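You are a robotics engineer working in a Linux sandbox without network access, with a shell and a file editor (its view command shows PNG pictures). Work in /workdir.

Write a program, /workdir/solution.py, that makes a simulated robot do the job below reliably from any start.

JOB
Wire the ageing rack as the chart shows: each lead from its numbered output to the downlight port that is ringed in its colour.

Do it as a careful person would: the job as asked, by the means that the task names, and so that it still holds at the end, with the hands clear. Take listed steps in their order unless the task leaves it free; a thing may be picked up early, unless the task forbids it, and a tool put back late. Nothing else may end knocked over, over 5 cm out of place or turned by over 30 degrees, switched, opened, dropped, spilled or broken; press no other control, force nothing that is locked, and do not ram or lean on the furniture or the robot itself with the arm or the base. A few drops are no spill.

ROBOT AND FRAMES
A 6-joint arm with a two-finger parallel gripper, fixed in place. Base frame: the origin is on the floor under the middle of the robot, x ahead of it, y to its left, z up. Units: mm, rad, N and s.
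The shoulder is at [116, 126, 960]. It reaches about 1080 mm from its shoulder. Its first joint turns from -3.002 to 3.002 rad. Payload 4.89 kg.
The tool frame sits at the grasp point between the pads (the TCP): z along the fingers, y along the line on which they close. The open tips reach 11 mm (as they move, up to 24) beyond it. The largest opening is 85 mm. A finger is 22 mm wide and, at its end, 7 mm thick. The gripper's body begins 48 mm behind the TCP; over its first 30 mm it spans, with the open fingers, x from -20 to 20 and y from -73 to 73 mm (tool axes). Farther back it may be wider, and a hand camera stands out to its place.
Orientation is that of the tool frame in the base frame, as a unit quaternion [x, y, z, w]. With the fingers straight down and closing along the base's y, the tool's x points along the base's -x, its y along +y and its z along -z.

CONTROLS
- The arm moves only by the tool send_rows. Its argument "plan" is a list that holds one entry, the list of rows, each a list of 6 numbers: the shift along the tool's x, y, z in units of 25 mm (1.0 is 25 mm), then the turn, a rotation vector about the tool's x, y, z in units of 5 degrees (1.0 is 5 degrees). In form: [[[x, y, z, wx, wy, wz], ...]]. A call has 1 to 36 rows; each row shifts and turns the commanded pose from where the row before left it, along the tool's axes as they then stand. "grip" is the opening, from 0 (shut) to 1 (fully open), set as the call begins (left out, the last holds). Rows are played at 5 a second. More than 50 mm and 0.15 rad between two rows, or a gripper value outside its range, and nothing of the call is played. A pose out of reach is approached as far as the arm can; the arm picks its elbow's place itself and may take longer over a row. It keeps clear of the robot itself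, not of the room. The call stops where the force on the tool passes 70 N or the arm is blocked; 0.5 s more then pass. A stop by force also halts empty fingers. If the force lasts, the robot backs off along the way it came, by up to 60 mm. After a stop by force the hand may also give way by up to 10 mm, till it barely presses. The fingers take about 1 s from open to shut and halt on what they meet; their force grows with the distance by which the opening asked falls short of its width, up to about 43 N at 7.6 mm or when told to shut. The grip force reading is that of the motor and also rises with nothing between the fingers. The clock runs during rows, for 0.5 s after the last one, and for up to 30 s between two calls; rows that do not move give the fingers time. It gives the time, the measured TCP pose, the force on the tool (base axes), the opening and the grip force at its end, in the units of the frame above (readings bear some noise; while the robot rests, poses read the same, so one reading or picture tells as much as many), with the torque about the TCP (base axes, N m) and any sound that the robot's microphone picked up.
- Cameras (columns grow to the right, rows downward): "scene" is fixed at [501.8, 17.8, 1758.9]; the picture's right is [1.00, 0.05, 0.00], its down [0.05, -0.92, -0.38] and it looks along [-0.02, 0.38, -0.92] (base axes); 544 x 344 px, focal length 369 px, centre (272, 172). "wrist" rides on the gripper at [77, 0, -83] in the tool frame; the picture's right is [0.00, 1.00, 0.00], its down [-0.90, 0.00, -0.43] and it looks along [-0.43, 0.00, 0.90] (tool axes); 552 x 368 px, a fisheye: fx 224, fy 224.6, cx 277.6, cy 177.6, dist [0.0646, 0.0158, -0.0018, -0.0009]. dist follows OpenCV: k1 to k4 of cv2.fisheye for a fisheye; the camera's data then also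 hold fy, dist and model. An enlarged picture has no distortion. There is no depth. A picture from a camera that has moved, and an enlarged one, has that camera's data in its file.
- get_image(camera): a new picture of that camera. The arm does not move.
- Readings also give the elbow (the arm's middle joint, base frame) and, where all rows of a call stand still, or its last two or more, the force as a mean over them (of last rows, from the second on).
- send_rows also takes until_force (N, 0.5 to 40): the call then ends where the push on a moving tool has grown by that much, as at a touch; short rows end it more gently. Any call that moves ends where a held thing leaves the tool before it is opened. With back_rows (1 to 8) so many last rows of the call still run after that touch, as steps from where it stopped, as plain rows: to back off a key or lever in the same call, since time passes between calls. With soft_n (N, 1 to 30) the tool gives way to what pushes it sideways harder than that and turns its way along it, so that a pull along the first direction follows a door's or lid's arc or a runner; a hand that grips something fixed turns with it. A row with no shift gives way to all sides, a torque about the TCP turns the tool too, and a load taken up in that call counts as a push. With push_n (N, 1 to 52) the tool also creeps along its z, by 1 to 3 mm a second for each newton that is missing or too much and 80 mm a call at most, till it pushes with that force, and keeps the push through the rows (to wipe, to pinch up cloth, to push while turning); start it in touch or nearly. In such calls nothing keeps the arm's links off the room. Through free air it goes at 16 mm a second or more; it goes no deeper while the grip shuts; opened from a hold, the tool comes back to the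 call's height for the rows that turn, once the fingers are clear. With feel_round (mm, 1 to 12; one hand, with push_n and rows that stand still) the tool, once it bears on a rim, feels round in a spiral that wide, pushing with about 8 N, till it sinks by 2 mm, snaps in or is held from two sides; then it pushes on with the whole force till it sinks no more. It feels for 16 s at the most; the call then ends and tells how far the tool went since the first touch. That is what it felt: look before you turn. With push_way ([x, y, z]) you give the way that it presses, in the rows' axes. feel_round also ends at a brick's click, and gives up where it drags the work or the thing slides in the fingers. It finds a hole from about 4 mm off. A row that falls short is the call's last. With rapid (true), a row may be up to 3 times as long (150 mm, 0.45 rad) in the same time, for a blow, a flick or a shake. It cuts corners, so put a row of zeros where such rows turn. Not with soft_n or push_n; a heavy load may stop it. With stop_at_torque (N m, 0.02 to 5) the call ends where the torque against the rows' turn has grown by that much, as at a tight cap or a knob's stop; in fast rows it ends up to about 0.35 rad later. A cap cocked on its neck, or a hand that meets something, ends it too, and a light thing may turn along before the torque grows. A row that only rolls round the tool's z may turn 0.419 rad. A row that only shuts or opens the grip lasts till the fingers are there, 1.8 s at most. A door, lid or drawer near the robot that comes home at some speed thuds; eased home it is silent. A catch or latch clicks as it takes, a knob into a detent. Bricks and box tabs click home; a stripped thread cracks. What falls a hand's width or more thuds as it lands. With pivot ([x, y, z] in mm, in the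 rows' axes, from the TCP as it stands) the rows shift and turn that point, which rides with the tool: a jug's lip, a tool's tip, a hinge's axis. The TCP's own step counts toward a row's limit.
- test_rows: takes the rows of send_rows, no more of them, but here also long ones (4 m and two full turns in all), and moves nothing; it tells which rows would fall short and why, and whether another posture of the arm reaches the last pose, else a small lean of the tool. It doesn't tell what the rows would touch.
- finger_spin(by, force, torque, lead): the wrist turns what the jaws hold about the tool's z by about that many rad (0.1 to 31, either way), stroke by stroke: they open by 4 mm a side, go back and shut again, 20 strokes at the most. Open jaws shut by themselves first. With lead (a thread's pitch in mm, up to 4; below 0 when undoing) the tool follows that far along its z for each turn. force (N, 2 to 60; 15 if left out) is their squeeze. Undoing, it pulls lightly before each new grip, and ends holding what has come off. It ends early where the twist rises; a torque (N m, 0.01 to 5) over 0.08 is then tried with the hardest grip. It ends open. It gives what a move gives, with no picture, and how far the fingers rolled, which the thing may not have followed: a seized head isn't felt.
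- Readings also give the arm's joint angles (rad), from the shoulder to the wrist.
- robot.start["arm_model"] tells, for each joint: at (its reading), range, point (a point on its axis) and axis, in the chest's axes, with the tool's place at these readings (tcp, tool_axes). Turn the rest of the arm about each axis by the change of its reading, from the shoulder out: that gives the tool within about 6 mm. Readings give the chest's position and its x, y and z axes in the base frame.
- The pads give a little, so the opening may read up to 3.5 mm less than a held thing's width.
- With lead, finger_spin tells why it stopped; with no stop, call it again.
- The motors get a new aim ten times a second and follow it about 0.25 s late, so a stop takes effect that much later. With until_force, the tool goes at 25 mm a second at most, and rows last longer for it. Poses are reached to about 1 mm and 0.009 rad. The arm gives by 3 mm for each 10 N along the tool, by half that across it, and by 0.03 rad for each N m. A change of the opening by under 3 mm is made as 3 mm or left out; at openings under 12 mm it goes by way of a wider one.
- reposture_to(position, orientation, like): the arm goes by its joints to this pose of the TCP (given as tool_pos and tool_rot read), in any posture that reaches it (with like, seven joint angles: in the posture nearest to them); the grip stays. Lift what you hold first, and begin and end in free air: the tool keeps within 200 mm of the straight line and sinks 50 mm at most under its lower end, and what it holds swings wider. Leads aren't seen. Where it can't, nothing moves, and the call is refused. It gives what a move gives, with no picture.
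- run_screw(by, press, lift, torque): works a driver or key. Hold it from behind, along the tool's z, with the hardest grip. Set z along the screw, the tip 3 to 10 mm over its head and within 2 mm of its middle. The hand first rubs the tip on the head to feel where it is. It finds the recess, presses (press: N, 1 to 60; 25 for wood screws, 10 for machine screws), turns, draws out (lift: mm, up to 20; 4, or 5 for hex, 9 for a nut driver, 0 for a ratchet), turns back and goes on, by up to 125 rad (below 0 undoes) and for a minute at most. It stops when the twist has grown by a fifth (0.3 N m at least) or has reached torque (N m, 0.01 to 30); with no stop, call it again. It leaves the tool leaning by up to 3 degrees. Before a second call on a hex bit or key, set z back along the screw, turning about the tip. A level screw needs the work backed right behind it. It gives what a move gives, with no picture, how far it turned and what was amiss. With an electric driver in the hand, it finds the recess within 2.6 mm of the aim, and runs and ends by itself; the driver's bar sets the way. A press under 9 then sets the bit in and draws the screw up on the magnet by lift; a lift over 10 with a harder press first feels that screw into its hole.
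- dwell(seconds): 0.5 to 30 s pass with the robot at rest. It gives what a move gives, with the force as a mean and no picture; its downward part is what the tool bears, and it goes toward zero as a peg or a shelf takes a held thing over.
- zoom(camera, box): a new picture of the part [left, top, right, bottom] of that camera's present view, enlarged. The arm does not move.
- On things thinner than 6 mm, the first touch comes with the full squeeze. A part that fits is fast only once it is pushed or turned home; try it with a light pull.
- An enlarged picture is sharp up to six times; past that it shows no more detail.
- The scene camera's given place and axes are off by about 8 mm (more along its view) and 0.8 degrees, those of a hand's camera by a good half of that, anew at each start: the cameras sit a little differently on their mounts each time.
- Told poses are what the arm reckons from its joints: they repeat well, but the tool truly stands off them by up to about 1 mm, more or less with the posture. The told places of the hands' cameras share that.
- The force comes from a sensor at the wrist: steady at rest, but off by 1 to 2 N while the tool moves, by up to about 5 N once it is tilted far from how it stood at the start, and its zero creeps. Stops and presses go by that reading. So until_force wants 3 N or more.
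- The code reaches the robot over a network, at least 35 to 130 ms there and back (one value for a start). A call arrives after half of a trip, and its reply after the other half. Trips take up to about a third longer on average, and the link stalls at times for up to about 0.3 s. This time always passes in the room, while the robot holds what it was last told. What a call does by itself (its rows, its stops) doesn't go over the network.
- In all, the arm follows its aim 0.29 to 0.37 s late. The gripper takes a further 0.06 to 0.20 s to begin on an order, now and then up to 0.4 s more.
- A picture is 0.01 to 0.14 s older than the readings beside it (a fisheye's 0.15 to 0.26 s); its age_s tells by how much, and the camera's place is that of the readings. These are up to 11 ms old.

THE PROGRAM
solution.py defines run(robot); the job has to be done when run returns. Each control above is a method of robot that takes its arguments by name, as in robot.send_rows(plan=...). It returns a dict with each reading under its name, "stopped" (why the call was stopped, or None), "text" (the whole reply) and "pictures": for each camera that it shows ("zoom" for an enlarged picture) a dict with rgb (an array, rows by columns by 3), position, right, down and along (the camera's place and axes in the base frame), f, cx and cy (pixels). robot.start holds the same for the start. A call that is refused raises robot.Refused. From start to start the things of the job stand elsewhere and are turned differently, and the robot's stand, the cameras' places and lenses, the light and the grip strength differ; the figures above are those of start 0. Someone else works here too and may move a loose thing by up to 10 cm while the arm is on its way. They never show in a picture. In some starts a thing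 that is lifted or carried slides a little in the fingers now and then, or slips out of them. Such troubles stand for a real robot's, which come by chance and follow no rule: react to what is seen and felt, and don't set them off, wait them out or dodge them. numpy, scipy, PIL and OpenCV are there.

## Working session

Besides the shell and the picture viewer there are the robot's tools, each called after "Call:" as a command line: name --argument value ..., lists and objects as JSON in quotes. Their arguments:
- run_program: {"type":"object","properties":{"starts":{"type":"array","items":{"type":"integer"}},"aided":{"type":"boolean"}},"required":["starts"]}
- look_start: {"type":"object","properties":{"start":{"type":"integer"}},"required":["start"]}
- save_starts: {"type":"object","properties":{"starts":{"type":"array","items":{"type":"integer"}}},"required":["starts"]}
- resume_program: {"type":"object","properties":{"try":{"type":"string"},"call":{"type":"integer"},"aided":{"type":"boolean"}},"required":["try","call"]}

Start 0 reads:
time_s: 0.0
tool_pos: [556.2, -71.5, 1081.9]
tool_rot: [-0.001, 1.0, 0.0, 0.001]
wrist_force: [0.0, 0.0, 0.0]
wrist_torque: [0.0, 0.0, 0.0]
width: 85.3
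grip_force: 0.1
joint angles: [-0.414, -0.01, 0.0, 1.738, 1.728, 1.571, -0.415]
elbow: [59.1, 8.1, 1385.0]
chest position: [-0.0, 0.0, 960.1]
chest axes: [[1.0, 0.0004, 0.0], [-0.0004, 1.0, 0.0], [0.0, 0.0, 1.0]]
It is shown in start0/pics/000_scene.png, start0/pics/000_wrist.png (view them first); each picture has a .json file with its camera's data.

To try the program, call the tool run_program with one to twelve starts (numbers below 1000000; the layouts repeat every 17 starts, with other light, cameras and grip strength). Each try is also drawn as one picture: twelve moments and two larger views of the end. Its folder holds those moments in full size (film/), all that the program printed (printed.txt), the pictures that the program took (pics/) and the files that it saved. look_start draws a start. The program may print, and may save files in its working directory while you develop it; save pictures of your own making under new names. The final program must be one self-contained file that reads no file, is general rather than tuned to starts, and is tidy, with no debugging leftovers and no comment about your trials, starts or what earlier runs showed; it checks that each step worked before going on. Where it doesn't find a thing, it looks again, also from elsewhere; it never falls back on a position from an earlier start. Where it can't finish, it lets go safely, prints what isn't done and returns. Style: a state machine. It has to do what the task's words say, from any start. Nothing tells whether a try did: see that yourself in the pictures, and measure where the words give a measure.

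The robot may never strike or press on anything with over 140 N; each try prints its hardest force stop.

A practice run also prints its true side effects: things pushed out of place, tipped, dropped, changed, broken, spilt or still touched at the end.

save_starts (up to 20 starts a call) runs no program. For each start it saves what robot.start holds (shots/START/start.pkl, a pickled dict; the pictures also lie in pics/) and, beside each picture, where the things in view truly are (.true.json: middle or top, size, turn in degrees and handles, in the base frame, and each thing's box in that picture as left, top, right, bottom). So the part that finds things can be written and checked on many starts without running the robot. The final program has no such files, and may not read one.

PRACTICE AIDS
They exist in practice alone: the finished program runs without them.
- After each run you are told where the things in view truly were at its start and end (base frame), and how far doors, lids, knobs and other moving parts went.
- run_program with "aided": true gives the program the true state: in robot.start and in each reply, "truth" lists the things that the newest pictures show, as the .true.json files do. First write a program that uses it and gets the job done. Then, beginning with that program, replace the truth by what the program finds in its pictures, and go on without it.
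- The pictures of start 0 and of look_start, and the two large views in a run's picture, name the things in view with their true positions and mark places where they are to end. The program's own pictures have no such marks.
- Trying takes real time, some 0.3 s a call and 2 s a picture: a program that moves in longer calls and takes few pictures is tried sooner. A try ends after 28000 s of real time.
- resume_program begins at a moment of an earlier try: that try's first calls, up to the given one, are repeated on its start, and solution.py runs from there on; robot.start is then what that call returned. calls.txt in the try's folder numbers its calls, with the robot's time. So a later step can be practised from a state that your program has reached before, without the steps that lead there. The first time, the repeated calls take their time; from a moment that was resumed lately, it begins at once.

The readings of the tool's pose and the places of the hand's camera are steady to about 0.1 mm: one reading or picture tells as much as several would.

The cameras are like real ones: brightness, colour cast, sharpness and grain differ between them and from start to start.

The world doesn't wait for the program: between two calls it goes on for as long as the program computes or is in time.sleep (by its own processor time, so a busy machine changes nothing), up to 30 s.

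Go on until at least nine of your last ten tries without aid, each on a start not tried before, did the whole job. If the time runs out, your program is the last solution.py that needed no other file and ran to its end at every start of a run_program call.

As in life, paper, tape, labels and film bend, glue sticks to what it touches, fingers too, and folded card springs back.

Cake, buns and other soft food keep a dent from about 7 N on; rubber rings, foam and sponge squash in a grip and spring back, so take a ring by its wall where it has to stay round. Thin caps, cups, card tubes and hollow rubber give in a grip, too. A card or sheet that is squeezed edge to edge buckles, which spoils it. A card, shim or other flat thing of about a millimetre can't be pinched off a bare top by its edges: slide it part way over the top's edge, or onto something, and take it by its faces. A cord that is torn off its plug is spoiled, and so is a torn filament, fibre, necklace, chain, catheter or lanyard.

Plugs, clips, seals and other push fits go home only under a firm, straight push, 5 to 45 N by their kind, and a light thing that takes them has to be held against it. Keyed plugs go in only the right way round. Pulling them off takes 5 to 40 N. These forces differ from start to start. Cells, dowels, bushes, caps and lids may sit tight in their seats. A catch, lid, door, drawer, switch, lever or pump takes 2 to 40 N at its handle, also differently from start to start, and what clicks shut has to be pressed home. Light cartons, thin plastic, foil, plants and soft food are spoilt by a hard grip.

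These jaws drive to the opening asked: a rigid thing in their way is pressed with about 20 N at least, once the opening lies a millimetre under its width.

```bash
cd /workdir; ls -laR . | head -50; cat start0/pics/*.json; nproc; python3 -V
```

```text
.:
total 16
drwxr-xr-x  4 agent agent 4096 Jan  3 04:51 .
drwxr-xr-x 22 root  root  4096 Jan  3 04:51 ..
drwxr-xr-x  2 agent agent 4096 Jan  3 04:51 pics
drwxr-xr-x  3 agent agent 4096 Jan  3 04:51 start0

./pics:
total 8
drwxr-xr-x 2 agent agent 4096 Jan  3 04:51 .
drwxr-xr-x 4 agent agent 4096 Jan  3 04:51 ..

./start0:
total 12
drwxr-xr-x 3 agent agent 4096 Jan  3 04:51 .
drwxr-xr-x 4 agent agent 4096 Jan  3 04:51 ..
drwxr-xr-x 2 agent agent 4096 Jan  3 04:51 pics

./start0/pics:
total 628
drwxr-xr-x 2 agent agent   4096 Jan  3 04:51 .
drwxr-xr-x 3 agent agent   4096 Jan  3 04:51 ..
-rw-r--r-- 1 agent agent    194 Jan  1  1970 000_scene.json
-rw-r--r-- 1 agent agent 302541 Jan  1  1970 000_scene.png
-rw-r--r-- 1 agent agent    271 Jan  1  1970 000_wrist.json
-rw-r--r-- 1 agent agent 322952 Jan  1  1970 000_wrist.png
{"position": [501.8, 17.8, 1758.9], "right": [0.9987, 0.0514, 0.0], "down": [0.0475, -0.9218, -0.3847], "along": [-0.0198, 0.3842, -0.9231], "f": 369.0, "cx": 272.0, "cy": 172.0, "age_s": 0.049}{"position": [480.4, -71.6, 1165.3], "right": [-0.0025, 1.0, -0.0006], "down": [0.9024, 0.0025, 0.4309], "along": [0.4309, 0.0005, -0.9024], "f": 224.0, "cx": 277.6, "cy": 177.6, "fy": 224.6, "dist": [0.0646, 0.0158, -0.0018, -0.0009], "model": "fisheye", "age_s": 0.192}2
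Python 3.13.15
```

View /workdir/start0/pics/000_scene.png

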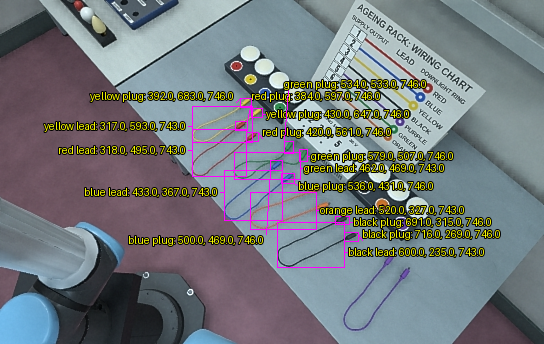

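View /workdir/start0/pics/000_wrist.png

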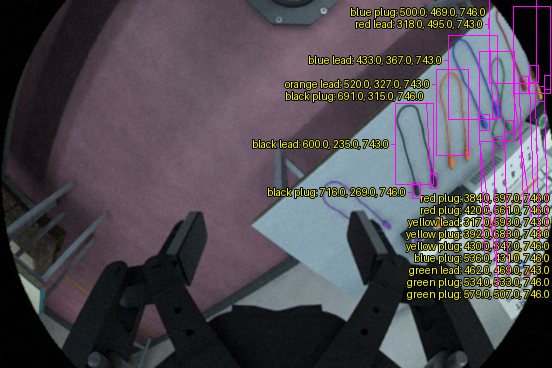

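Call:
save_starts --starts '[0,1,2,3,4,5,6,7,8,9,10,11,12,13,14,15,16]'

```text
shots/0: start.pkl, pics/000_scene.true.json, pics/000_wrist.true.json
shots/1: start.pkl, pics/000_scene.true.json, pics/000_wrist.true.json
shots/2: start.pkl, pics/000_scene.true.json, pics/000_wrist.true.json
shots/3: start.pkl, pics/000_scene.true.json, pics/000_wrist.true.json
shots/4: start.pkl, pics/000_scene.true.json, pics/000_wrist.true.json
shots/5: start.pkl, pics/000_scene.true.json, pics/000_wrist.true.json
shots/6: start.pkl, pics/000_scene.true.json, pics/000_wrist.true.json
shots/7: start.pkl, pics/000_scene.true.json, pics/000_wrist.true.json
shots/8: start.pkl, pics/000_scene.true.json, pics/000_wrist.true.json
shots/9: start.pkl, pics/000_scene.true.json, pics/000_wrist.true.json
shots/10: start.pkl, pics/000_scene.true.json, pics/000_wrist.true.json
shots/11: start.pkl, pics/000_scene.true.json, pics/000_wrist.true.json
shots/12: start.pkl, pics/000_scene.true.json, pics/000_wrist.true.json
shots/13: start.pkl, pics/000_scene.true.json, pics/000_wrist.true.json
shots/14: start.pkl, pics/000_scene.true.json, pics/000_wrist.true.json
shots/15: start.pkl, pics/000_scene.true.json, pics/000_wrist.true.json
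shots/16: start.pkl, pics/000_scene.true.json, pics/000_wrist.true.json
```

```bash
cd /workdir; ls -R shots | head -40; cat shots/0/pics/*scene.true.json
```

```text
shots:
0
1
10
11
12
13
14
15
16
2
3
4
5
6
7
8
9

shots/0:
pics
start.pkl

shots/0/pics:
000_scene.json
000_scene.png
000_scene.true.json
000_wrist.json
000_wrist.png
000_wrist.true.json

shots/1:
pics
start.pkl

shots/1/pics:
000_scene.json
000_scene.png
000_scene.true.json
000_wrist.json
{"time_s": 0.0, "things": [{"name": "red lead", "centre": [318.0, 495.0, 743.0], "corners": [[406.0, 546.0, 746.0], [369.0, 583.0, 746.0], [252.0, 449.0, 742.0], [276.0, 424.0, 742.0]], "top_z": 746.0, "box": [192, 129, 246, 176]}, {"name": "red plug", "centre": [384.0, 597.0, 746.0], "size": [12.0, 12.0, 46.0], "yaw": -45.0, "tilt": 90, "foot_top_z": [740.0, 752.0], "box": [235, 121, 247, 130]}, {"name": "red plug", "centre": [420.0, 561.0, 746.0], "size": [12.0, 12.0, 46.0], "yaw": -45.0, "tilt": 90, "foot_top_z": [740.0, 752.0], "box": [246, 132, 258, 141]}, {"name": "yellow lead", "centre": [317.0, 593.0, 743.0], "corners": [[378.0, 667.0, 746.0], [240.0, 559.0, 742.0], [256.0, 537.0, 742.0], [416.0, 632.0, 746.0]], "top_z": 746.0, "box": [192, 106, 252, 142]}, {"name": "yellow plug", "centre": [392.0, 683.0, 746.0], "size": [12.0, 12.0, 46.0], "yaw": -43.0, "tilt": 90, "foot_top_z": [740.0, 752.0], "box": [240, 98, 251, 107]}, {"name": "yellow plug", "centre": [430.0, 647.0, 746.0], "size": [12.0, 12.0, 46.0], "yaw": -43.0, "tilt": 90, "foot_top_z": [740.0, 752.0], "box": [251, 108, 262, 117]}, {"name": "blue lead", "centre": [433.0, 367.0, 743.0], "corners": [[521.0, 417.0, 746.0], [485.0, 454.0, 746.0], [362.0, 321.0, 742.0], [390.0, 299.0, 742.0]], "top_z": 746.0, "box": [224, 170, 282, 220]}, {"name": "blue plug",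 "centre": [500.0, 469.0, 746.0], "size": [12.0, 12.0, 46.0], "yaw": -46.0, "tilt": 91, "foot_top_z": [740.0, 753.0], "box": [270, 160, 282, 170]}, {"name": "blue plug", "centre": [536.0, 431.0, 746.0], "size": [12.0, 12.0, 46.0], "yaw": -46.0, "tilt": 90, "foot_top_z": [740.0, 752.0], "box": [281, 173, 294, 183]}, {"name": "green lead", "centre": [462.0, 469.0, 743.0], "corners": [[524.0, 515.0, 746.0], [378.0, 450.0, 742.0], [392.0, 426.0, 742.0], [569.0, 488.0, 746.0]], "top_z": 746.0, "box": [234, 152, 300, 179]}, {"name": "green plug", "centre": [534.0, 533.0, 746.0], "size": [12.0, 12.0, 46.0], "yaw": -29.0, "tilt": 90, "foot_top_z": [740.0, 752.0], "box": [284, 141, 293, 153]}, {"name": "green plug", "centre": [579.0, 507.0, 746.0], "size": [12.0, 12.0, 46.0], "yaw": -29.0, "tilt": 90, "foot_top_z": [740.0, 752.0], "box": [299, 149, 307, 161]}, {"name": "black lead", "centre": [600.0, 235.0, 743.0], "corners": [[673.0, 305.0, 746.0], [519.0, 215.0, 742.0], [540.0, 180.0, 742.0], [698.0, 259.0, 746.0]], "top_z": 746.0, "box": [277, 222, 344, 267]}, {"name": "black plug", "centre": [691.0, 315.0, 746.0], "size": [12.0, 12.0, 46.0], "yaw": -61.0, "tilt": 90, "foot_top_z": [740.0, 752.0], "box": [335, 216, 349, 224]}, {"name": "black plug", "centre": [716.0, 269.0, 746.0], "size": [12.0, 12.0, 46.0], "yaw": -61.0, "tilt": 90, "foot_top_z": [740.0, 752.0], "box": [344, 232, 358, 241]}, {"name": "orange lead", "centre": [520.0, 327.0, 743.0], "corners": [[599.0, 391.0, 746.0], [440.0, 314.0, 742.0], [457.0, 281.0, 742.0], [620.0, 343.0, 746.0]], "top_z": 746.0, "box": [250, 192, 316, 229]}]}
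```

```bash
cd /workdir; python3 -c "
import pickle,json
d=pickle.load(open('shots/0/start.pkl','rb'))
for k,v in d.items():
    if k=='pictures':
        for c,p in v.items(): print(c,{a:(b if a!='rgb' else b.shape) for a,b in p.items()})
    else: print(k,v)
for s in range(17):
    d=pickle.load(open(f'shots/{s}/start.pkl','rb'))
    print(s,d['tool_pos'],d['tool_rot'],d['pictures']['scene']['position'],d['pictures']['scene']['along'],d['pictures']['scene']['f'],d['pictures']['scene']['rgb'].shape, d.get('chest position'))
    names=set()
    for c in ['scene','wrist']:
        t=json.load(open(f'shots/{s}/pics/000_{c}.true.json'))
        names|={x['name'] for x in t['things']}
    print('   ',names)
"
python3 -c "
import cv2,numpy as np,pickle
ims=[pickle.load(open(f'/workdir/shots/{s}/start.pkl','rb'))['pictures']['scene']['rgb'][:,:,::-1] for s in range(17)]
ims=[cv2.resize(i,(544,344)) for i in ims]
ims.append(ims[0]*0)
cv2.imwrite('/workdir/pics/a.png',np.vstack([np.hstack(ims[i*3:i*3+3]) for i in range(3)]))
cv2.imwrite('/workdir/pics/b.png',np.vstack([np.hstack(ims[9+i*3:9+i*3+3]) for i in range(3)]))
cv2.imwrite('/workdir/pics/c.png',cv2.resize(ims[0],None,fx=3,fy=3,interpolation=cv2.INTER_CUBIC))
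"
```

```text
stopped None
text time_s: 0.0
tool_pos: [556.2, -71.5, 1081.9]
tool_rot: [-0.001, 1.0, 0.0, 0.001]
wrist_force: [0.0, 0.0, 0.0]
wrist_torque: [0.0, 0.0, 0.0]
width: 85.3
grip_force: 0.1
joint angles: [-0.414, -0.01, 0.0, 1.738, 1.728, 1.571, -0.415]
elbow: [59.1, 8.1, 1385.0]
chest position: [-0.0, 0.0, 960.1]
chest axes: [[1.0, 0.0004, 0.0], [-0.0004, 1.0, 0.0], [0.0, 0.0, 1.0]]
time_s 0.0
tool_pos [556.2, -71.5, 1081.9]
tool_rot [-0.001, 1.0, 0.0, 0.001]
wrist_force [0.0, 0.0, 0.0]
wrist_torque [0.0, 0.0, 0.0]
width 85.3
grip_force 0.1
joint angles [-0.414, -0.01, 0.0, 1.738, 1.728, 1.571, -0.415]
elbow [59.1, 8.1, 1385.0]
chest position [-0.0, 0.0, 960.1]
chest axes [[1.0, 0.0004, 0.0], [-0.0004, 1.0, 0.0], [0.0, 0.0, 1.0]]
scene {'position': array([ 501.8,   17.8, 1758.9]), 'right': array([0.9987, 0.0514, 0.    ]), 'down': array([ 0.0475, -0.9218, -0.3847]), 'along': array([-0.0198,  0.3842, -0.9231]), 'f': 369.0, 'cx': 272.0, 'cy': 172.0, 'age_s': 0.049, 'rgb': (344, 544, 3)}
wrist {'position': array([ 480.4,  -71.6, 1165.3]), 'right': array([-2.5e-03,  1.0e+00, -6.0e-04]), 'down': array([0.9024, 0.0025, 0.4309]), 'along': array([ 4.309e-01,  5.000e-04, -9.024e-01]), 'f': 224.0, 'cx': 277.6, 'cy': 177.6, 'fy': 224.6, 'dist': array([ 0.0646,  0.0158, -0.0018, -0.0009]), 'model': 'fisheye', 'age_s': 0.192, 'rgb': (368, 552, 3)}
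arm_model {'at': [-0.41417, -0.01065, 0.0, 1.73782, 1.72823, 1.57045, -0.41486], 'range': [[-2.96706, 2.96706], [-1.65806, 1.95477], [0.0, 0.0], [0.03491, 2.86234], [-1.15192, 4.76475], [-2.96706, 2.96706], [-3.05433, 3.05433]], 'point': [[60.0, 0.0, 0.0], [115.5, 126.3, 0.0], [115.5, 126.3, 0.0], [58.7, 8.2, 425.0], [413.2, -147.6, 363.9], [464.3, -31.4, 363.9], [555.9, -71.6, 264.0]], 'axis': [[0.0, 0.0, 1.0], [0.4025, 0.9154, 0.0], [0.0, 0.0, 0.0], [0.4025, 0.9154, 0.0], [-0.4025, -0.9154, 0.0], [-0.9154, 0.4025, -0.001], [0.001, -0.0001, -1.0]], 'slides': [False, False, False, False, False, False, False], 'tcp': [556.1, -71.6, 121.9], 'tool_axes': [[-1.0, -0.0007, -0.001], [-0.0007, 1.0, -0.0001], [0.001, -0.0001, -1.0]]}
0 [556.2, -71.5, 1081.9] [-0.001, 1.0, 0.0, 0.001] [ 501.8   17.8 1758.9] [-0.0198  0.3842 -0.9231] 369.0 (344, 544, 3) [-0.0, 0.0, 960.1]
    {'red lead', 'red plug', 'black lead', 'green plug', 'yellow lead', 'yellow plug', 'black plug', 'green lead', 'orange lead', 'blue lead', 'blue plug'}
1 [561.4, -113.8, 1049.0] [0.001, 1.0, 0.0, 0.001] [ 473.7  281.3 1829.7] [ 0.1349 -0.1589 -0.978 ] 324.9 (344, 544, 3) [0.1, -0.1, 960.1]
    {'red lead', 'red plug', 'black lead', 'green plug', 'yellow lead', 'yellow plug', 'black plug', 'green lead', 'orange lead', 'blue lead', 'blue plug'}
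2 [277.8, 542.9, 1060.2] [0.0, 1.0, 0.0, 0.0] [ 549.7  191.1 1721.2] [-0.0123  0.3269 -0.945 ] 327.1 (344, 544, 3) [-0.1, -0.0, 960.3]
    {'red lead', 'red plug', 'black lead', 'green plug', 'yellow lead', 'yellow plug', 'black plug', 'green lead', 'orange lead', 'blue lead', 'blue plug'}
3 [605.3, -44.7, 1032.6] [0.0, 1.0, 0.0, 0.0] [ 392.1  -64.9 2098.7] [ 0.0107  0.326  -0.9453] 472.6 (344, 544, 3) [-0.2, 0.0, 960.0]
    {'red lead', 'red plug', 'black lead', 'green plug', 'yellow lead', 'yellow plug', 'black plug', 'green lead', 'orange lead', 'blue lead', 'blue plug'}
4 [107.2, 549.8, 1103.4] [0.0, 1.0, 0.0, 0.0] [ 517.4  135.7 1853.8] [ 0.0413  0.2947 -0.9547] 373.8 (344, 544, 3) [-0.1, 0.0, 960.1]
    {'red lead', 'red plug', 'black lead', 'green plug', 'yellow lead', 'yellow plug', 'black plug', 'green lead', 'orange lead', 'blue lead', 'blue plug'}
5 [290.4, 557.5, 1000.1] [0.0, 1.0, 0.0, 0.0] [ 531.9  268.7 1775.7] [ 0.0214  0.1613 -0.9867] 318.7 (344, 544, 3) [0.2, -0.1, 960.0]
    {'red lead', 'red plug', 'black lead', 'green plug', 'yellow lead', 'yellow plug', 'black plug', 'green lead', 'orange lead', 'blue lead', 'blue plug'}
6 [369.9, 338.7, 1034.3] [0.0, 1.0, 0.001, 0.0] [ 314.6  571.6 1746. ] [ 0.2341 -0.1226 -0.9645] 329.0 (344, 544, 3) [-0.0, 0.1, 959.9]
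    {'red lead', 'red plug', 'black lead', 'green plug', 'yellow lead', 'yellow plug', 'black plug', 'green lead', 'orange lead', 'blue lead', 'blue plug'}
7 [586.7, 213.4, 1074.3] [0.0, 1.0, 0.0, 0.001] [ 355.2  345.6 1765.3] [ 0.0849  0.1341 -0.9873] 330.4 (344, 544, 3) [-0.1, 0.0, 960.1]
    {'red lead', 'red plug', 'black lead', 'green plug', 'yellow lead', 'yellow plug', 'black plug', 'green lead', 'orange lead', 'blue lead', 'blue plug'}
8 [144.6, 530.0, 1098.9] [0.0, 1.0, 0.0, 0.0] [ 453.9  376.1 1759.5] [-0.0568  0.168  -0.9841] 295.2 (344, 544, 3) [-0.2, -0.2, 960.1]
    {'red lead', 'red plug', 'black lead', 'green plug', 'yellow lead', 'yellow plug', 'black plug', 'green lead', 'orange lead', 'blue lead', 'blue plug'}
9 [225.7, 464.8, 1050.7] [0.0, 1.0, 0.0, 0.0] [ 630.6   58.2 1795.4] [-0.069   0.2679 -0.961 ] 351.5 (344, 544, 3) [0.0, -0.0, 959.9]
    {'red lead', 'red plug', 'black lead', 'green plug', 'yellow lead', 'yellow plug', 'black plug', 'green lead', 'orange lead', 'blue lead', 'blue plug'}
10 [603.1, -3.9, 1060.0] [-0.001, 1.0, 0.0, 0.001] [ 393.2  433.2 1858.4] [ 0.1243  0.1005 -0.9871] 415.2 (344, 544, 3) [-0.1, 0.0, 959.8]
    {'red lead', 'red plug', 'black lead', 'green plug', 'yellow lead', 'yellow plug', 'black plug', 'green lead', 'orange lead', 'blue lead', 'blue plug'}
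11 [548.1, 153.7, 1090.9] [0.0, 1.0, 0.0, 0.0] [ 267.9  397.6 1755.2] [ 0.2727  0.0291 -0.9617] 343.5 (344, 544, 3) [-0.2, -0.2, 959.8]
    {'red lead', 'red plug', 'black lead', 'green plug', 'yellow lead', 'yellow plug', 'black plug', 'green lead', 'orange lead', 'blue lead', 'blue plug'}
12 [225.0, 436.8, 1044.8] [-0.001, 1.0, 0.0, 0.0] [ 548.3 -260.8 1612.6] [-0.0739  0.5893 -0.8045] 326.9 (344, 544, 3) [0.1, 0.1, 959.9]
    {'red lead', 'red plug', 'black lead', 'green plug', 'yellow lead', 'yellow plug', 'black plug', 'green lead', 'orange lead', 'blue lead', 'blue plug'}
13 [402.7, 282.4, 1011.3] [0.001, 1.0, -0.001, 0.0] [ 135.1  428.6 1821.1] [ 0.2277  0.0956 -0.969 ] 358.3 (344, 544, 3) [-0.1, 0.0, 960.0]
    {'red lead', 'red plug', 'black lead', 'green plug', 'yellow lead', 'yellow plug', 'black plug', 'green lead', 'orange lead', 'blue lead', 'blue plug'}
14 [384.2, 501.4, 1103.0] [-0.001, 1.0, 0.0, 0.0] [-237.6  799.3 1329.1] [ 0.7315 -0.3883 -0.5605] 384.2 (344, 544, 3) [0.1, -0.1, 960.1]
    {'red lead', 'red plug', 'black lead', 'green plug', 'yellow lead', 'yellow plug', 'black plug', 'green lead', 'orange lead', 'blue lead', 'blue plug'}
15 [438.3, 253.7, 1037.3] [-0.001, 1.0, 0.0, 0.0] [ 304.1  422.1 1780. ] [ 0.149   0.1268 -0.9807] 383.8 (344, 544, 3) [-0.1, 0.0, 960.0]
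    {'red lead', 'red plug', 'black lead', 'green plug', 'yellow lead', 'yellow plug', 'black plug', 'green lead', 'orange lead', 'blue lead', 'blue plug'}
16 [401.9, 270.9, 1003.5] [-0.001, 1.0, 0.0, -0.001] [ 177.1  584.9 1815.5] [ 0.2346 -0.0218 -0.9718] 314.3 (344, 544, 3) [-0.1, -0.0, 960.1]
    {'red lead', 'red plug', 'black lead', 'green plug', 'yellow lead', 'yellow plug', 'black plug', 'green lead', 'orange lead', 'blue lead', 'blue plug'}
```

View /workdir/pics/a.png

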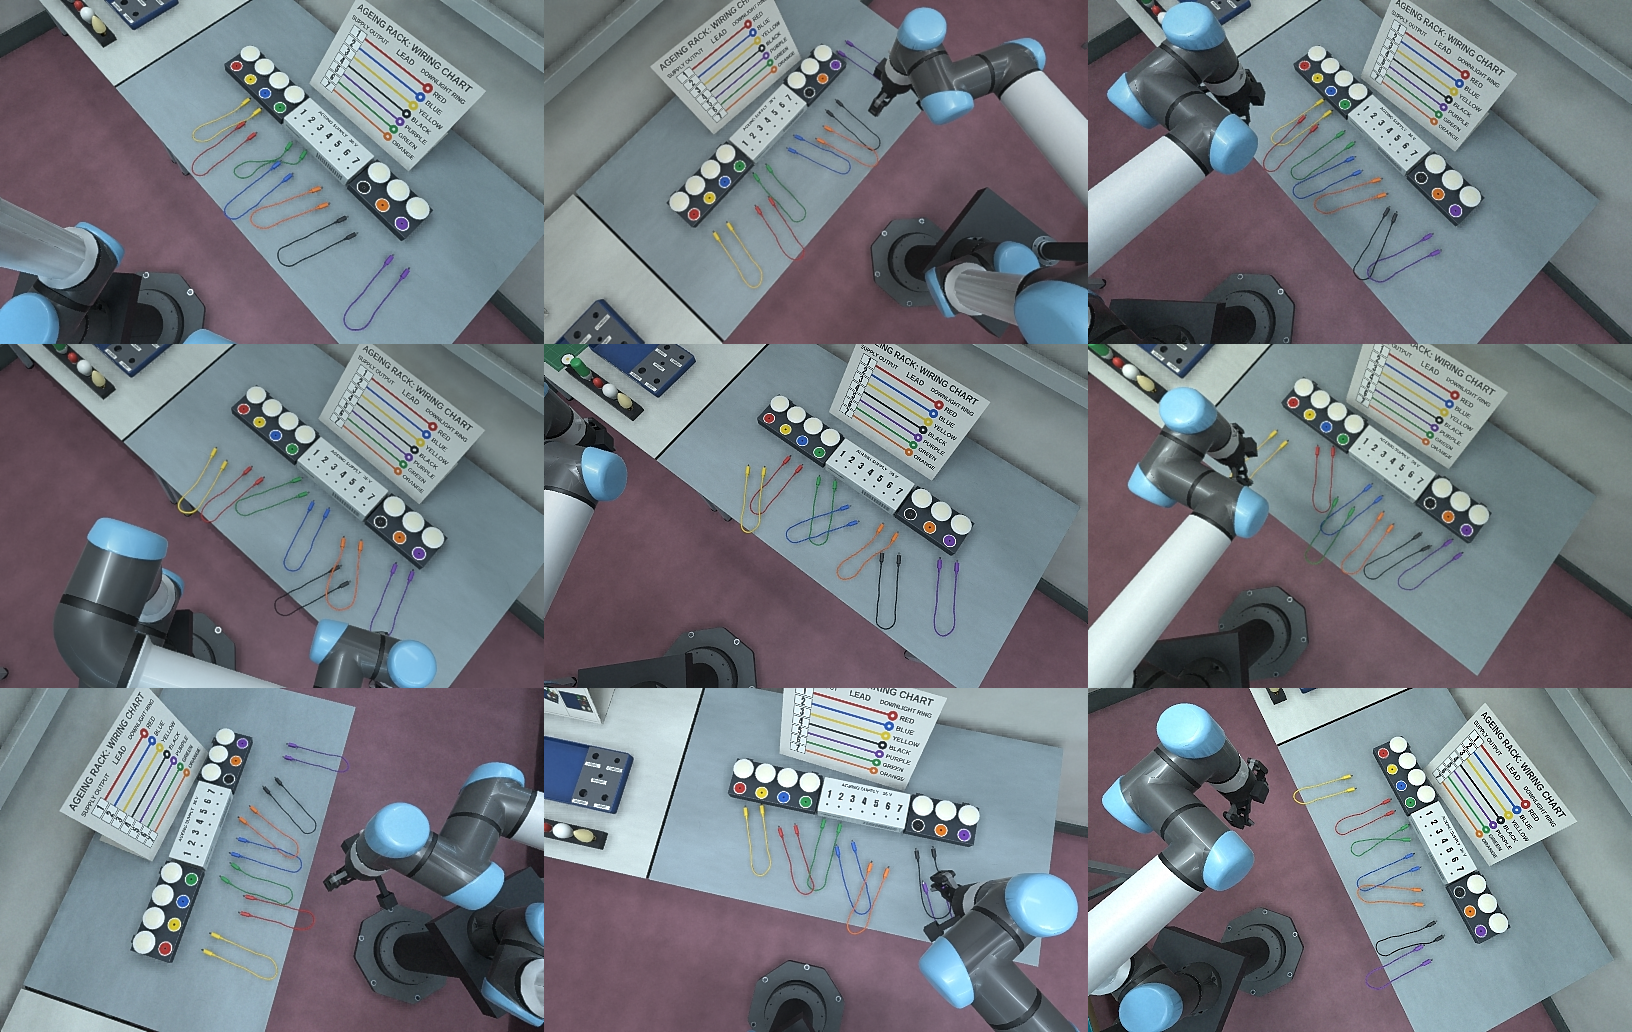

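View /workdir/pics/b.png

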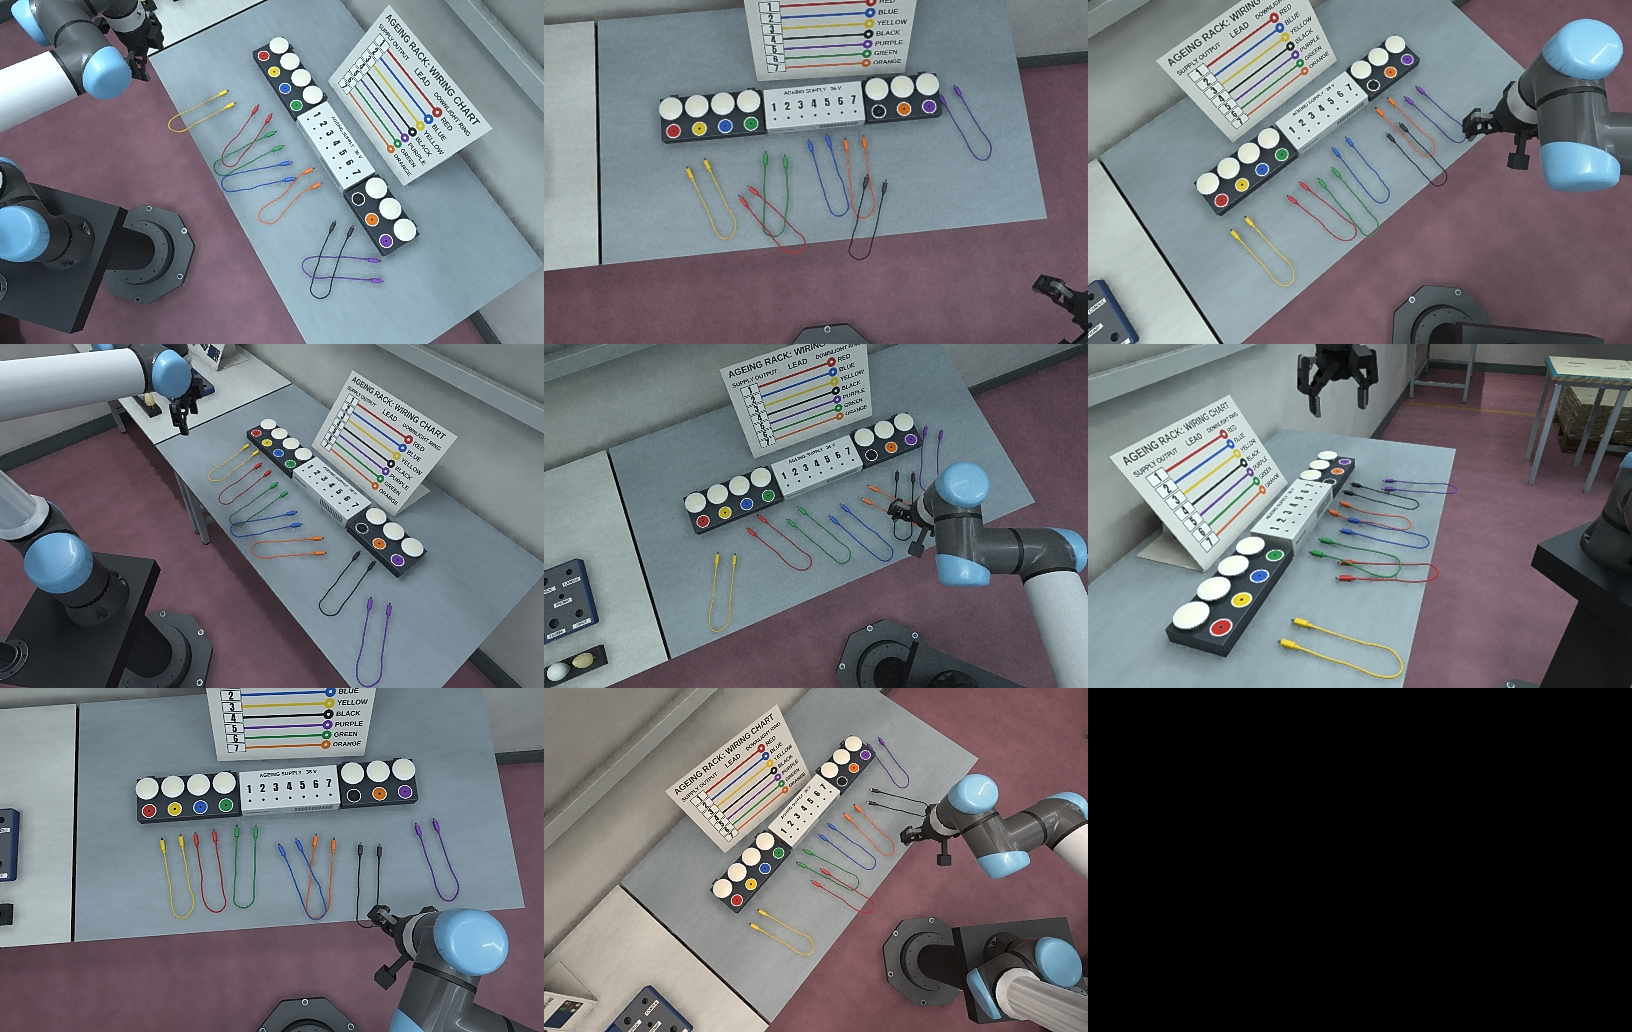

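View /workdir/pics/c.png

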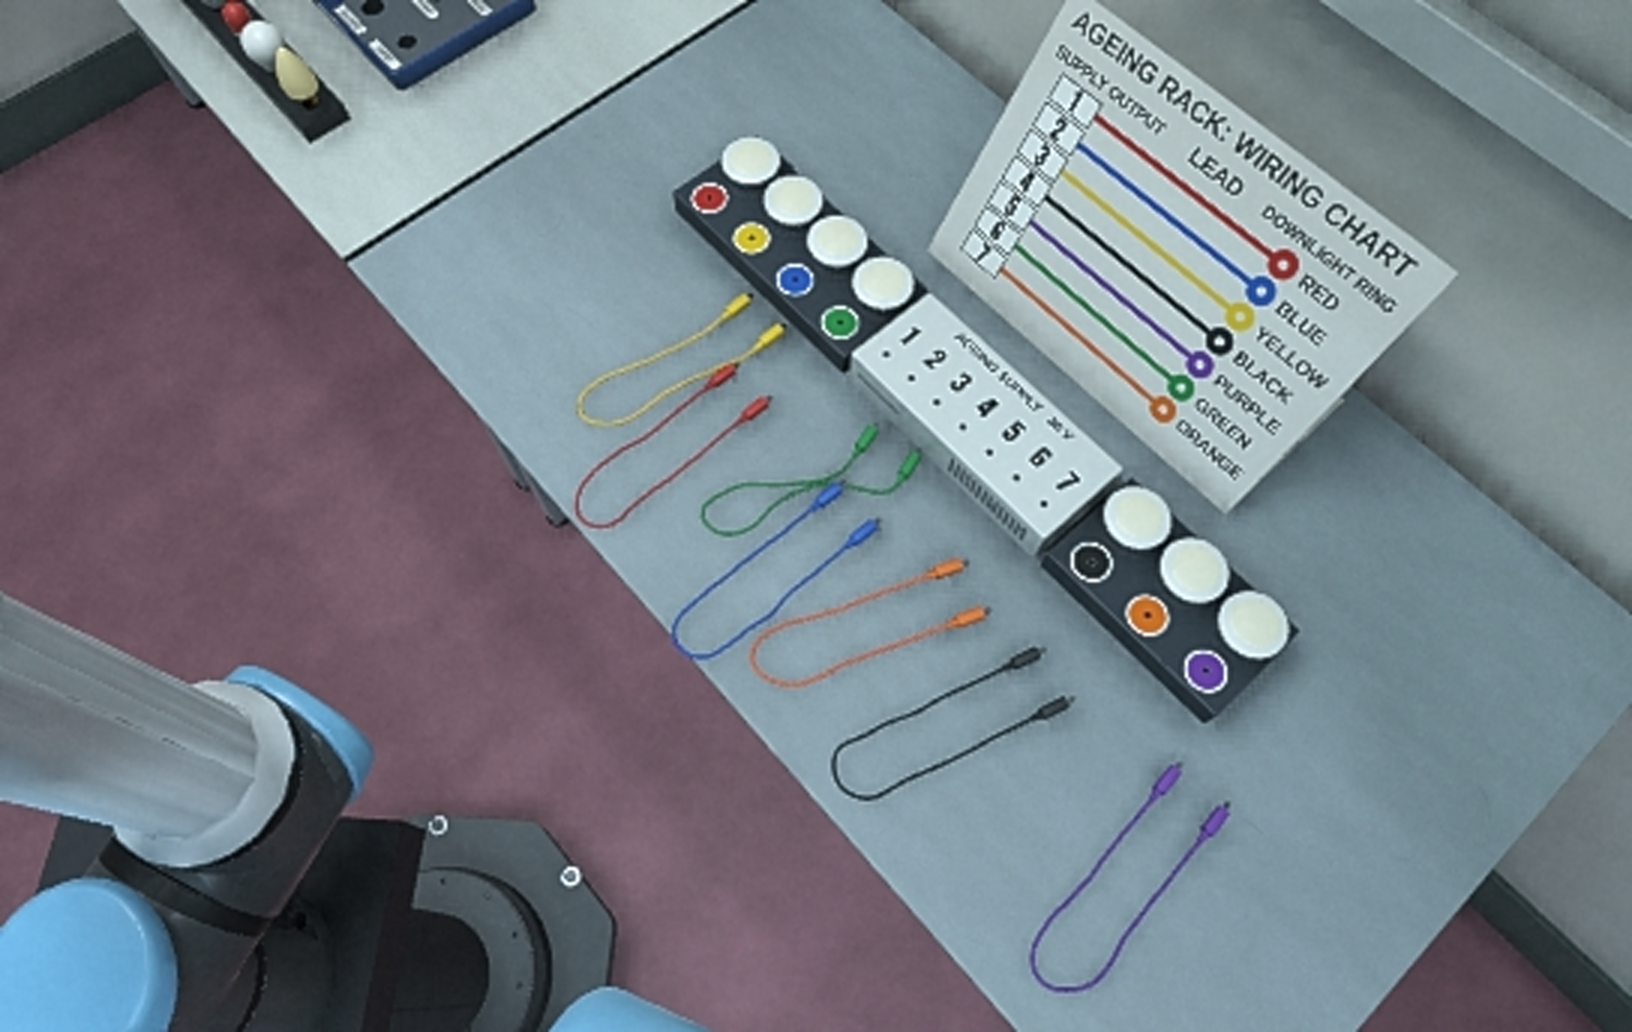

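```bash
cd /workdir; python3 -c "
import json,numpy as np
for s in range(17):
    t=json.load(open(f'shots/{s}/pics/000_scene.true.json'))
    print(s,[(x['name'][:3],[int(v) for v in x['centre']],int(x['yaw'])) for x in t['things'] if 'plug' in x['name']][::2])
"
cat > solution.py <<'E'
import numpy as np, pickle, time
from scipy.spatial.transform import Rotation as Rot
def run(robot):
    st={'r':robot.start}
    log=[]
    def go(p,R,**k):
        p0=np.array(st['r']['tool_pos']);R0=Rot.from_quat(st['r']['tool_rot'])
        rv=(R0.inv()*R).as_rotvec()
        n=int(max(1,np.ceil(np.linalg.norm(p-p0)/40),np.ceil(np.linalg.norm(rv)/0.13)))
        rows=[];Rc=R0
        for i in range(n):
            rows.append(list(Rc.inv().apply((p-p0)/n)/25)+list(np.degrees(rv/n)/5));Rc=Rc*Rot.from_rotvec(rv/n)
        t=time.time()
        st['r']=robot.send_rows(plan=[rows],**k);print(n,time.time()-t,st['r']['text'],list(st['r']['pictures']))
    def keep(r):
        log.append(r);print(r['text']); return r
    print(robot.start.get('truth'))
    keep(robot.zoom(camera='scene',box=[280,95,371,185]))
    keep(robot.zoom(camera='scene',box=[220,60,310,130]))
    print(log[-1].get('truth'))
    u=np.array([0.72,0.69,0]);u/=np.linalg.norm(u);Z=np.array([0,0,1.]);v=np.cross(Z,u)
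    def ori(t):
        t=np.radians(t);z=np.sin(t)*u-np.cos(t)*Z;return Rot.from_matrix(np.c_[np.cross(v,z),v,z])
    c=np.array([610,520,790.])
    go(np.array([480,400,1000.]),ori(0))
    keep(robot.get_image(camera='wrist'))
    go(c+Z*100-30*u,ori(0),grip=0.14)
    keep(robot.get_image(camera='wrist'))
    print(log[-1].get('truth'))
    go(np.array([518,450,820.]),ori(0),grip=1)
    keep(robot.get_image(camera='wrist'))
    keep(robot.zoom(camera='wrist',box=[200,80,350,180]))
    pickle.dump(log,open('log.pkl','wb'))
E
```

```text
0 [('red', [384, 597, 746], -45), ('yel', [392, 683, 746], -43), ('blu', [500, 469, 746], -46), ('gre', [534, 533, 746], -29), ('bla', [691, 315, 746], -61)]
1 [('red', [674, 321, 746], -105), ('yel', [718, 472, 746], -103), ('blu', [727, 97, 746], -75), ('gre', [755, 245, 746], -104), ('bla', [718, -92, 746], -91)]
2 [('red', [323, 711, 746], -38), ('yel', [378, 778, 746], -49), ('blu', [492, 573, 746], -62), ('gre', [455, 660, 746], -49), ('bla', [611, 405, 746], -28)]
3 [('red', [326, 561, 746], -47), ('yel', [220, 627, 746], -25), ('blu', [516, 435, 746], -28), ('gre', [477, 523, 746], -71), ('bla', [574, 239, 746], -65)]
4 [('red', [499, 687, 746], -47), ('yel', [369, 667, 746], -12), ('blu', [662, 496, 746], -78), ('gre', [593, 598, 746], -18), ('bla', [748, 323, 746], -16)]
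5 [('red', [447, 668, 746], -11), ('yel', [306, 746, 746], -52), ('blu', [598, 522, 746], -57), ('gre', [485, 487, 747], -34), ('bla', [733, 344, 746], -62)]
6 [('red', [443, 591, 746], -43), ('yel', [394, 736, 746], -51), ('blu', [623, 534, 746], -45), ('gre', [566, 598, 746], -63), ('bla', [774, 343, 746], -79)]
7 [('red', [387, 618, 746], -15), ('yel', [329, 733, 746], -24), ('blu', [505, 472, 746], -21), ('gre', [514, 569, 746], -48), ('bla', [705, 330, 746], -26)]
8 [('red', [420, 780, 746], -44), ('yel', [254, 822, 746], -55), ('blu', [557, 615, 746], -47), ('gre', [511, 709, 746], 140), ('bla', [697, 416, 746], -43)]
9 [('red', [445, 544, 746], -16), ('yel', [326, 576, 746], -46), ('blu', [587, 393, 746], -63), ('gre', [515, 475, 746], -49), ('bla', [768, 239, 746], -12)]
10 [('red', [363, 640, 746], -13), ('yel', [329, 802, 746], -24), ('blu', [595, 596, 746], -34), ('gre', [489, 669, 746], -53), ('bla', [614, 417, 746], -64)]
11 [('red', [448, 607, 746], -33), ('yel', [335, 753, 746], -40), ('blu', [603, 497, 746], -47), ('gre', [504, 527, 746], -46), ('bla', [664, 337, 746], -45)]
12 [('red', [381, 581, 746], -36), ('yel', [320, 676, 746], -35), ('blu', [525, 381, 746], -67), ('gre', [452, 493, 746], -39), ('bla', [737, 248, 746], -32)]
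13 [('red', [276, 693, 746], -17), ('yel', [161, 753, 746], -71), ('blu', [407, 471, 746], -19), ('gre', [349, 590, 746], -18), ('bla', [619, 338, 746], -74)]
14 [('red', [317, 531, 746], -29), ('yel', [212, 699, 746], -48), ('blu', [469, 452, 746], -47), ('gre', [423, 553, 746], -48), ('bla', [638, 361, 746], -54)]
15 [('red', [344, 762, 746], -40), ('yel', [272, 820, 746], -37), ('blu', [475, 562, 746], -25), ('gre', [433, 690, 746], -51), ('bla', [615, 401, 746], -54)]
16 [('red', [353, 567, 746], -37), ('yel', [228, 784, 746], -34), ('blu', [517, 527, 746], -43), ('gre', [424, 611, 746], -33), ('bla', [631, 335, 746], -20)]
```

Call:
run_program --starts '[0]' --aided true

```text
start 0: the program ran to its end; ended at 7 s after 9 calls; force stops 0; side effects: none; picture: runs/002_start0/film.png
truly, at the start (base frame, mm): red lead middle [318.0, 495.0, 743.0]; red plug middle [384.0, 597.0, 746.0], turned -45.0 degrees; red plug middle [420.0, 561.0, 746.0], turned -45.0 degrees; yellow lead middle [317.0, 593.0, 743.0]; yellow plug middle [392.0, 683.0, 746.0], turned -43.0 degrees; yellow plug middle [430.0, 647.0, 746.0], turned -43.0 degrees; blue lead middle [433.0, 367.0, 743.0]; blue plug middle [500.0, 469.0, 746.0], turned -46.0 degrees; blue plug middle [536.0, 431.0, 746.0], turned -46.0 degrees; green lead middle [462.0, 469.0, 743.0]; green plug middle [534.0, 533.0, 746.0], turned -29.0 degrees; green plug middle [579.0, 507.0, 746.0], turned -29.0 degrees; black lead middle [600.0, 235.0, 743.0]; black plug middle [691.0, 315.0, 746.0], turned -61.0 degrees; black plug middle [716.0, 269.0, 746.0], turned -61.0 degrees; orange lead middle [520.0, 327.0, 743.0]
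truly, at the end (base frame, mm): red lead middle [318.0, 495.0, 743.0]; red plug middle [384.0, 597.0, 746.0], turned -45.0 degrees; red plug middle [420.0, 561.0, 746.0], turned -45.0 degrees; yellow lead middle [317.0, 593.0, 743.0]; yellow plug middle [392.0, 683.0, 746.0], turned -43.0 degrees; yellow plug middle [430.0, 647.0, 746.0], turned -43.0 degrees; blue lead middle [433.0, 367.0, 743.0]; blue plug middle [500.0, 469.0, 746.0], turned -46.0 degrees; blue plug middle [536.0, 431.0, 746.0], turned -46.0 degrees; green lead middle [462.0, 469.0, 743.0]; green plug middle [534.0, 533.0, 746.0], turned -29.0 degrees; green plug middle [579.0, 507.0, 746.0], turned -29.0 degrees; black lead middle [600.0, 235.0, 743.0]; black plug middle [691.0, 315.0, 746.0], turned -61.0 degrees; black plug middle [716.0, 269.0, 746.0], turned -61.0 degrees; orange lead middle [520.0, 327.0, 743.0]
, 'centre': [317.0, 593.0, 743.0], 'corners': [[378.0, 667.0, 746.0], [240.0, 559.0, 742.0], [256.0, 537.0, 742.0], [416.0, 632.0, 746.0]], 'top_z': 746.0}, {'name': 'yellow plug', 'centre': [392.0, 683.0, 746.0], 'size': [12.0, 12.0, 46.0], 'yaw': -43.0, 'tilt': 90, 'foot_top_z': [740.0, 752.0]}, {'name': 'yellow plug', 'centre': [430.0, 647.0, 746.0], 'size': [12.0, 12.0, 46.0], 'yaw': -43.0, 'tilt': 90, 'foot_top_z': [740.0, 752.0]}, {'name': 'blue lead', 'centre': [433.0, 367.0, 743.0], 'corners': [[521.0, 417.0, 746.0], [485.0, 454.0, 746.0], [362.0, 321.0, 742.0], [390.0, 299.0, 742.0]], 'top_z': 746.0}, {'name': 'blue plug', 'centre': [500.0, 469.0, 746.0], 'size': [12.0, 12.0, 46.0], 'yaw': -46.0, 'tilt': 91, 'foot_top_z': [740.0, 753.0]}, {'name': 'blue plug', 'centre': [536.0, 431.0, 746.0], 'size': [12.0, 12.0, 46.0], 'yaw': -46.0, 'tilt': 90, 'foot_top_z': [740.0, 752.0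]}, {'name': 'green lead', 'centre': [462.0, 469.0, 743.0], 'corners': [[524.0, 515.0, 746.0], [378.0, 450.0, 742.0], [392.0, 426.0, 742.0], [569.0, 488.0, 746.0]], 'top_z': 746.0}, {'name': 'green plug', 'centre': [534.0, 533.0, 746.0], 'size': [12.0, 12.0, 46.0], 'yaw': -29.0, 'tilt': 90, 'foot_top_z': [740.0, 752.0]}, {'name': 'green plug', 'centre': [579.0, 507.0, 746.0], 'size': [12.0, 12.0, 46.0], 'yaw': -29.0, 'tilt': 90, 'foot_top_z': [740.0, 752.0]}, {'name': 'black lead', 'centre': [600.0, 235.0, 743.0], 'corners': [[673.0, 305.0, 746.0], [519.0, 215.0, 742.0], [540.0, 180.0, 742.0], [698.0, 259.0, 746.0]], 'top_z': 746.0}, {'name': 'black plug', 'centre': [691.0, 315.0, 746.0], 'size': [12.0, 12.0, 46.0], 'yaw': -61.0, 'tilt': 90, 'foot_top_z': [740.0, 752.0]}, {'name': 'black plug', 'centre': [716.0, 269.0, 746.0], 'size': [12.0, 12.0, 46.0], 'yaw': -61.0, 'tilt': 90, 'foot_top_z': [740.0, 752.0]}, {'name': 'orange lead', 'centre': [520.0, 327.0, 743.0], 'corners': [[599.0, 391.0, 746.0], [440.0, 314.0, 742.0], [457.0, 281.0, 742.0], [620.0, 343.0, 746.0]], 'top_z': 746.0}]
3 0.8240447044372559 time_s: 7.3
tool_pos: [518.1, 449.7, 820.8]
tool_rot: [-0.375, 0.927, 0.001, 0.002]
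wrist_force: [-0.4, 0.2, 0.2]
wrist_torque: [-0.02, -0.05, 0.0]
width: 85.3
grip_force: 0.1
joint angles: [0.565, 0.569, 0.0, 1.712, 2.286, 1.569, -0.202]
elbow: [249.8, 128.9, 1317.9]
joints allow a turn about the tool's z of: [3.142, -2.793]
chest position: [-0.0, 0.0, 960.1]
chest axes: [[1.0, 0.0, 0.0], [0.0, 1.0, 0.0], [0.0, 0.0, 1.0]] []
taken
3.39 times; it has an f, cx and cy of its own
```

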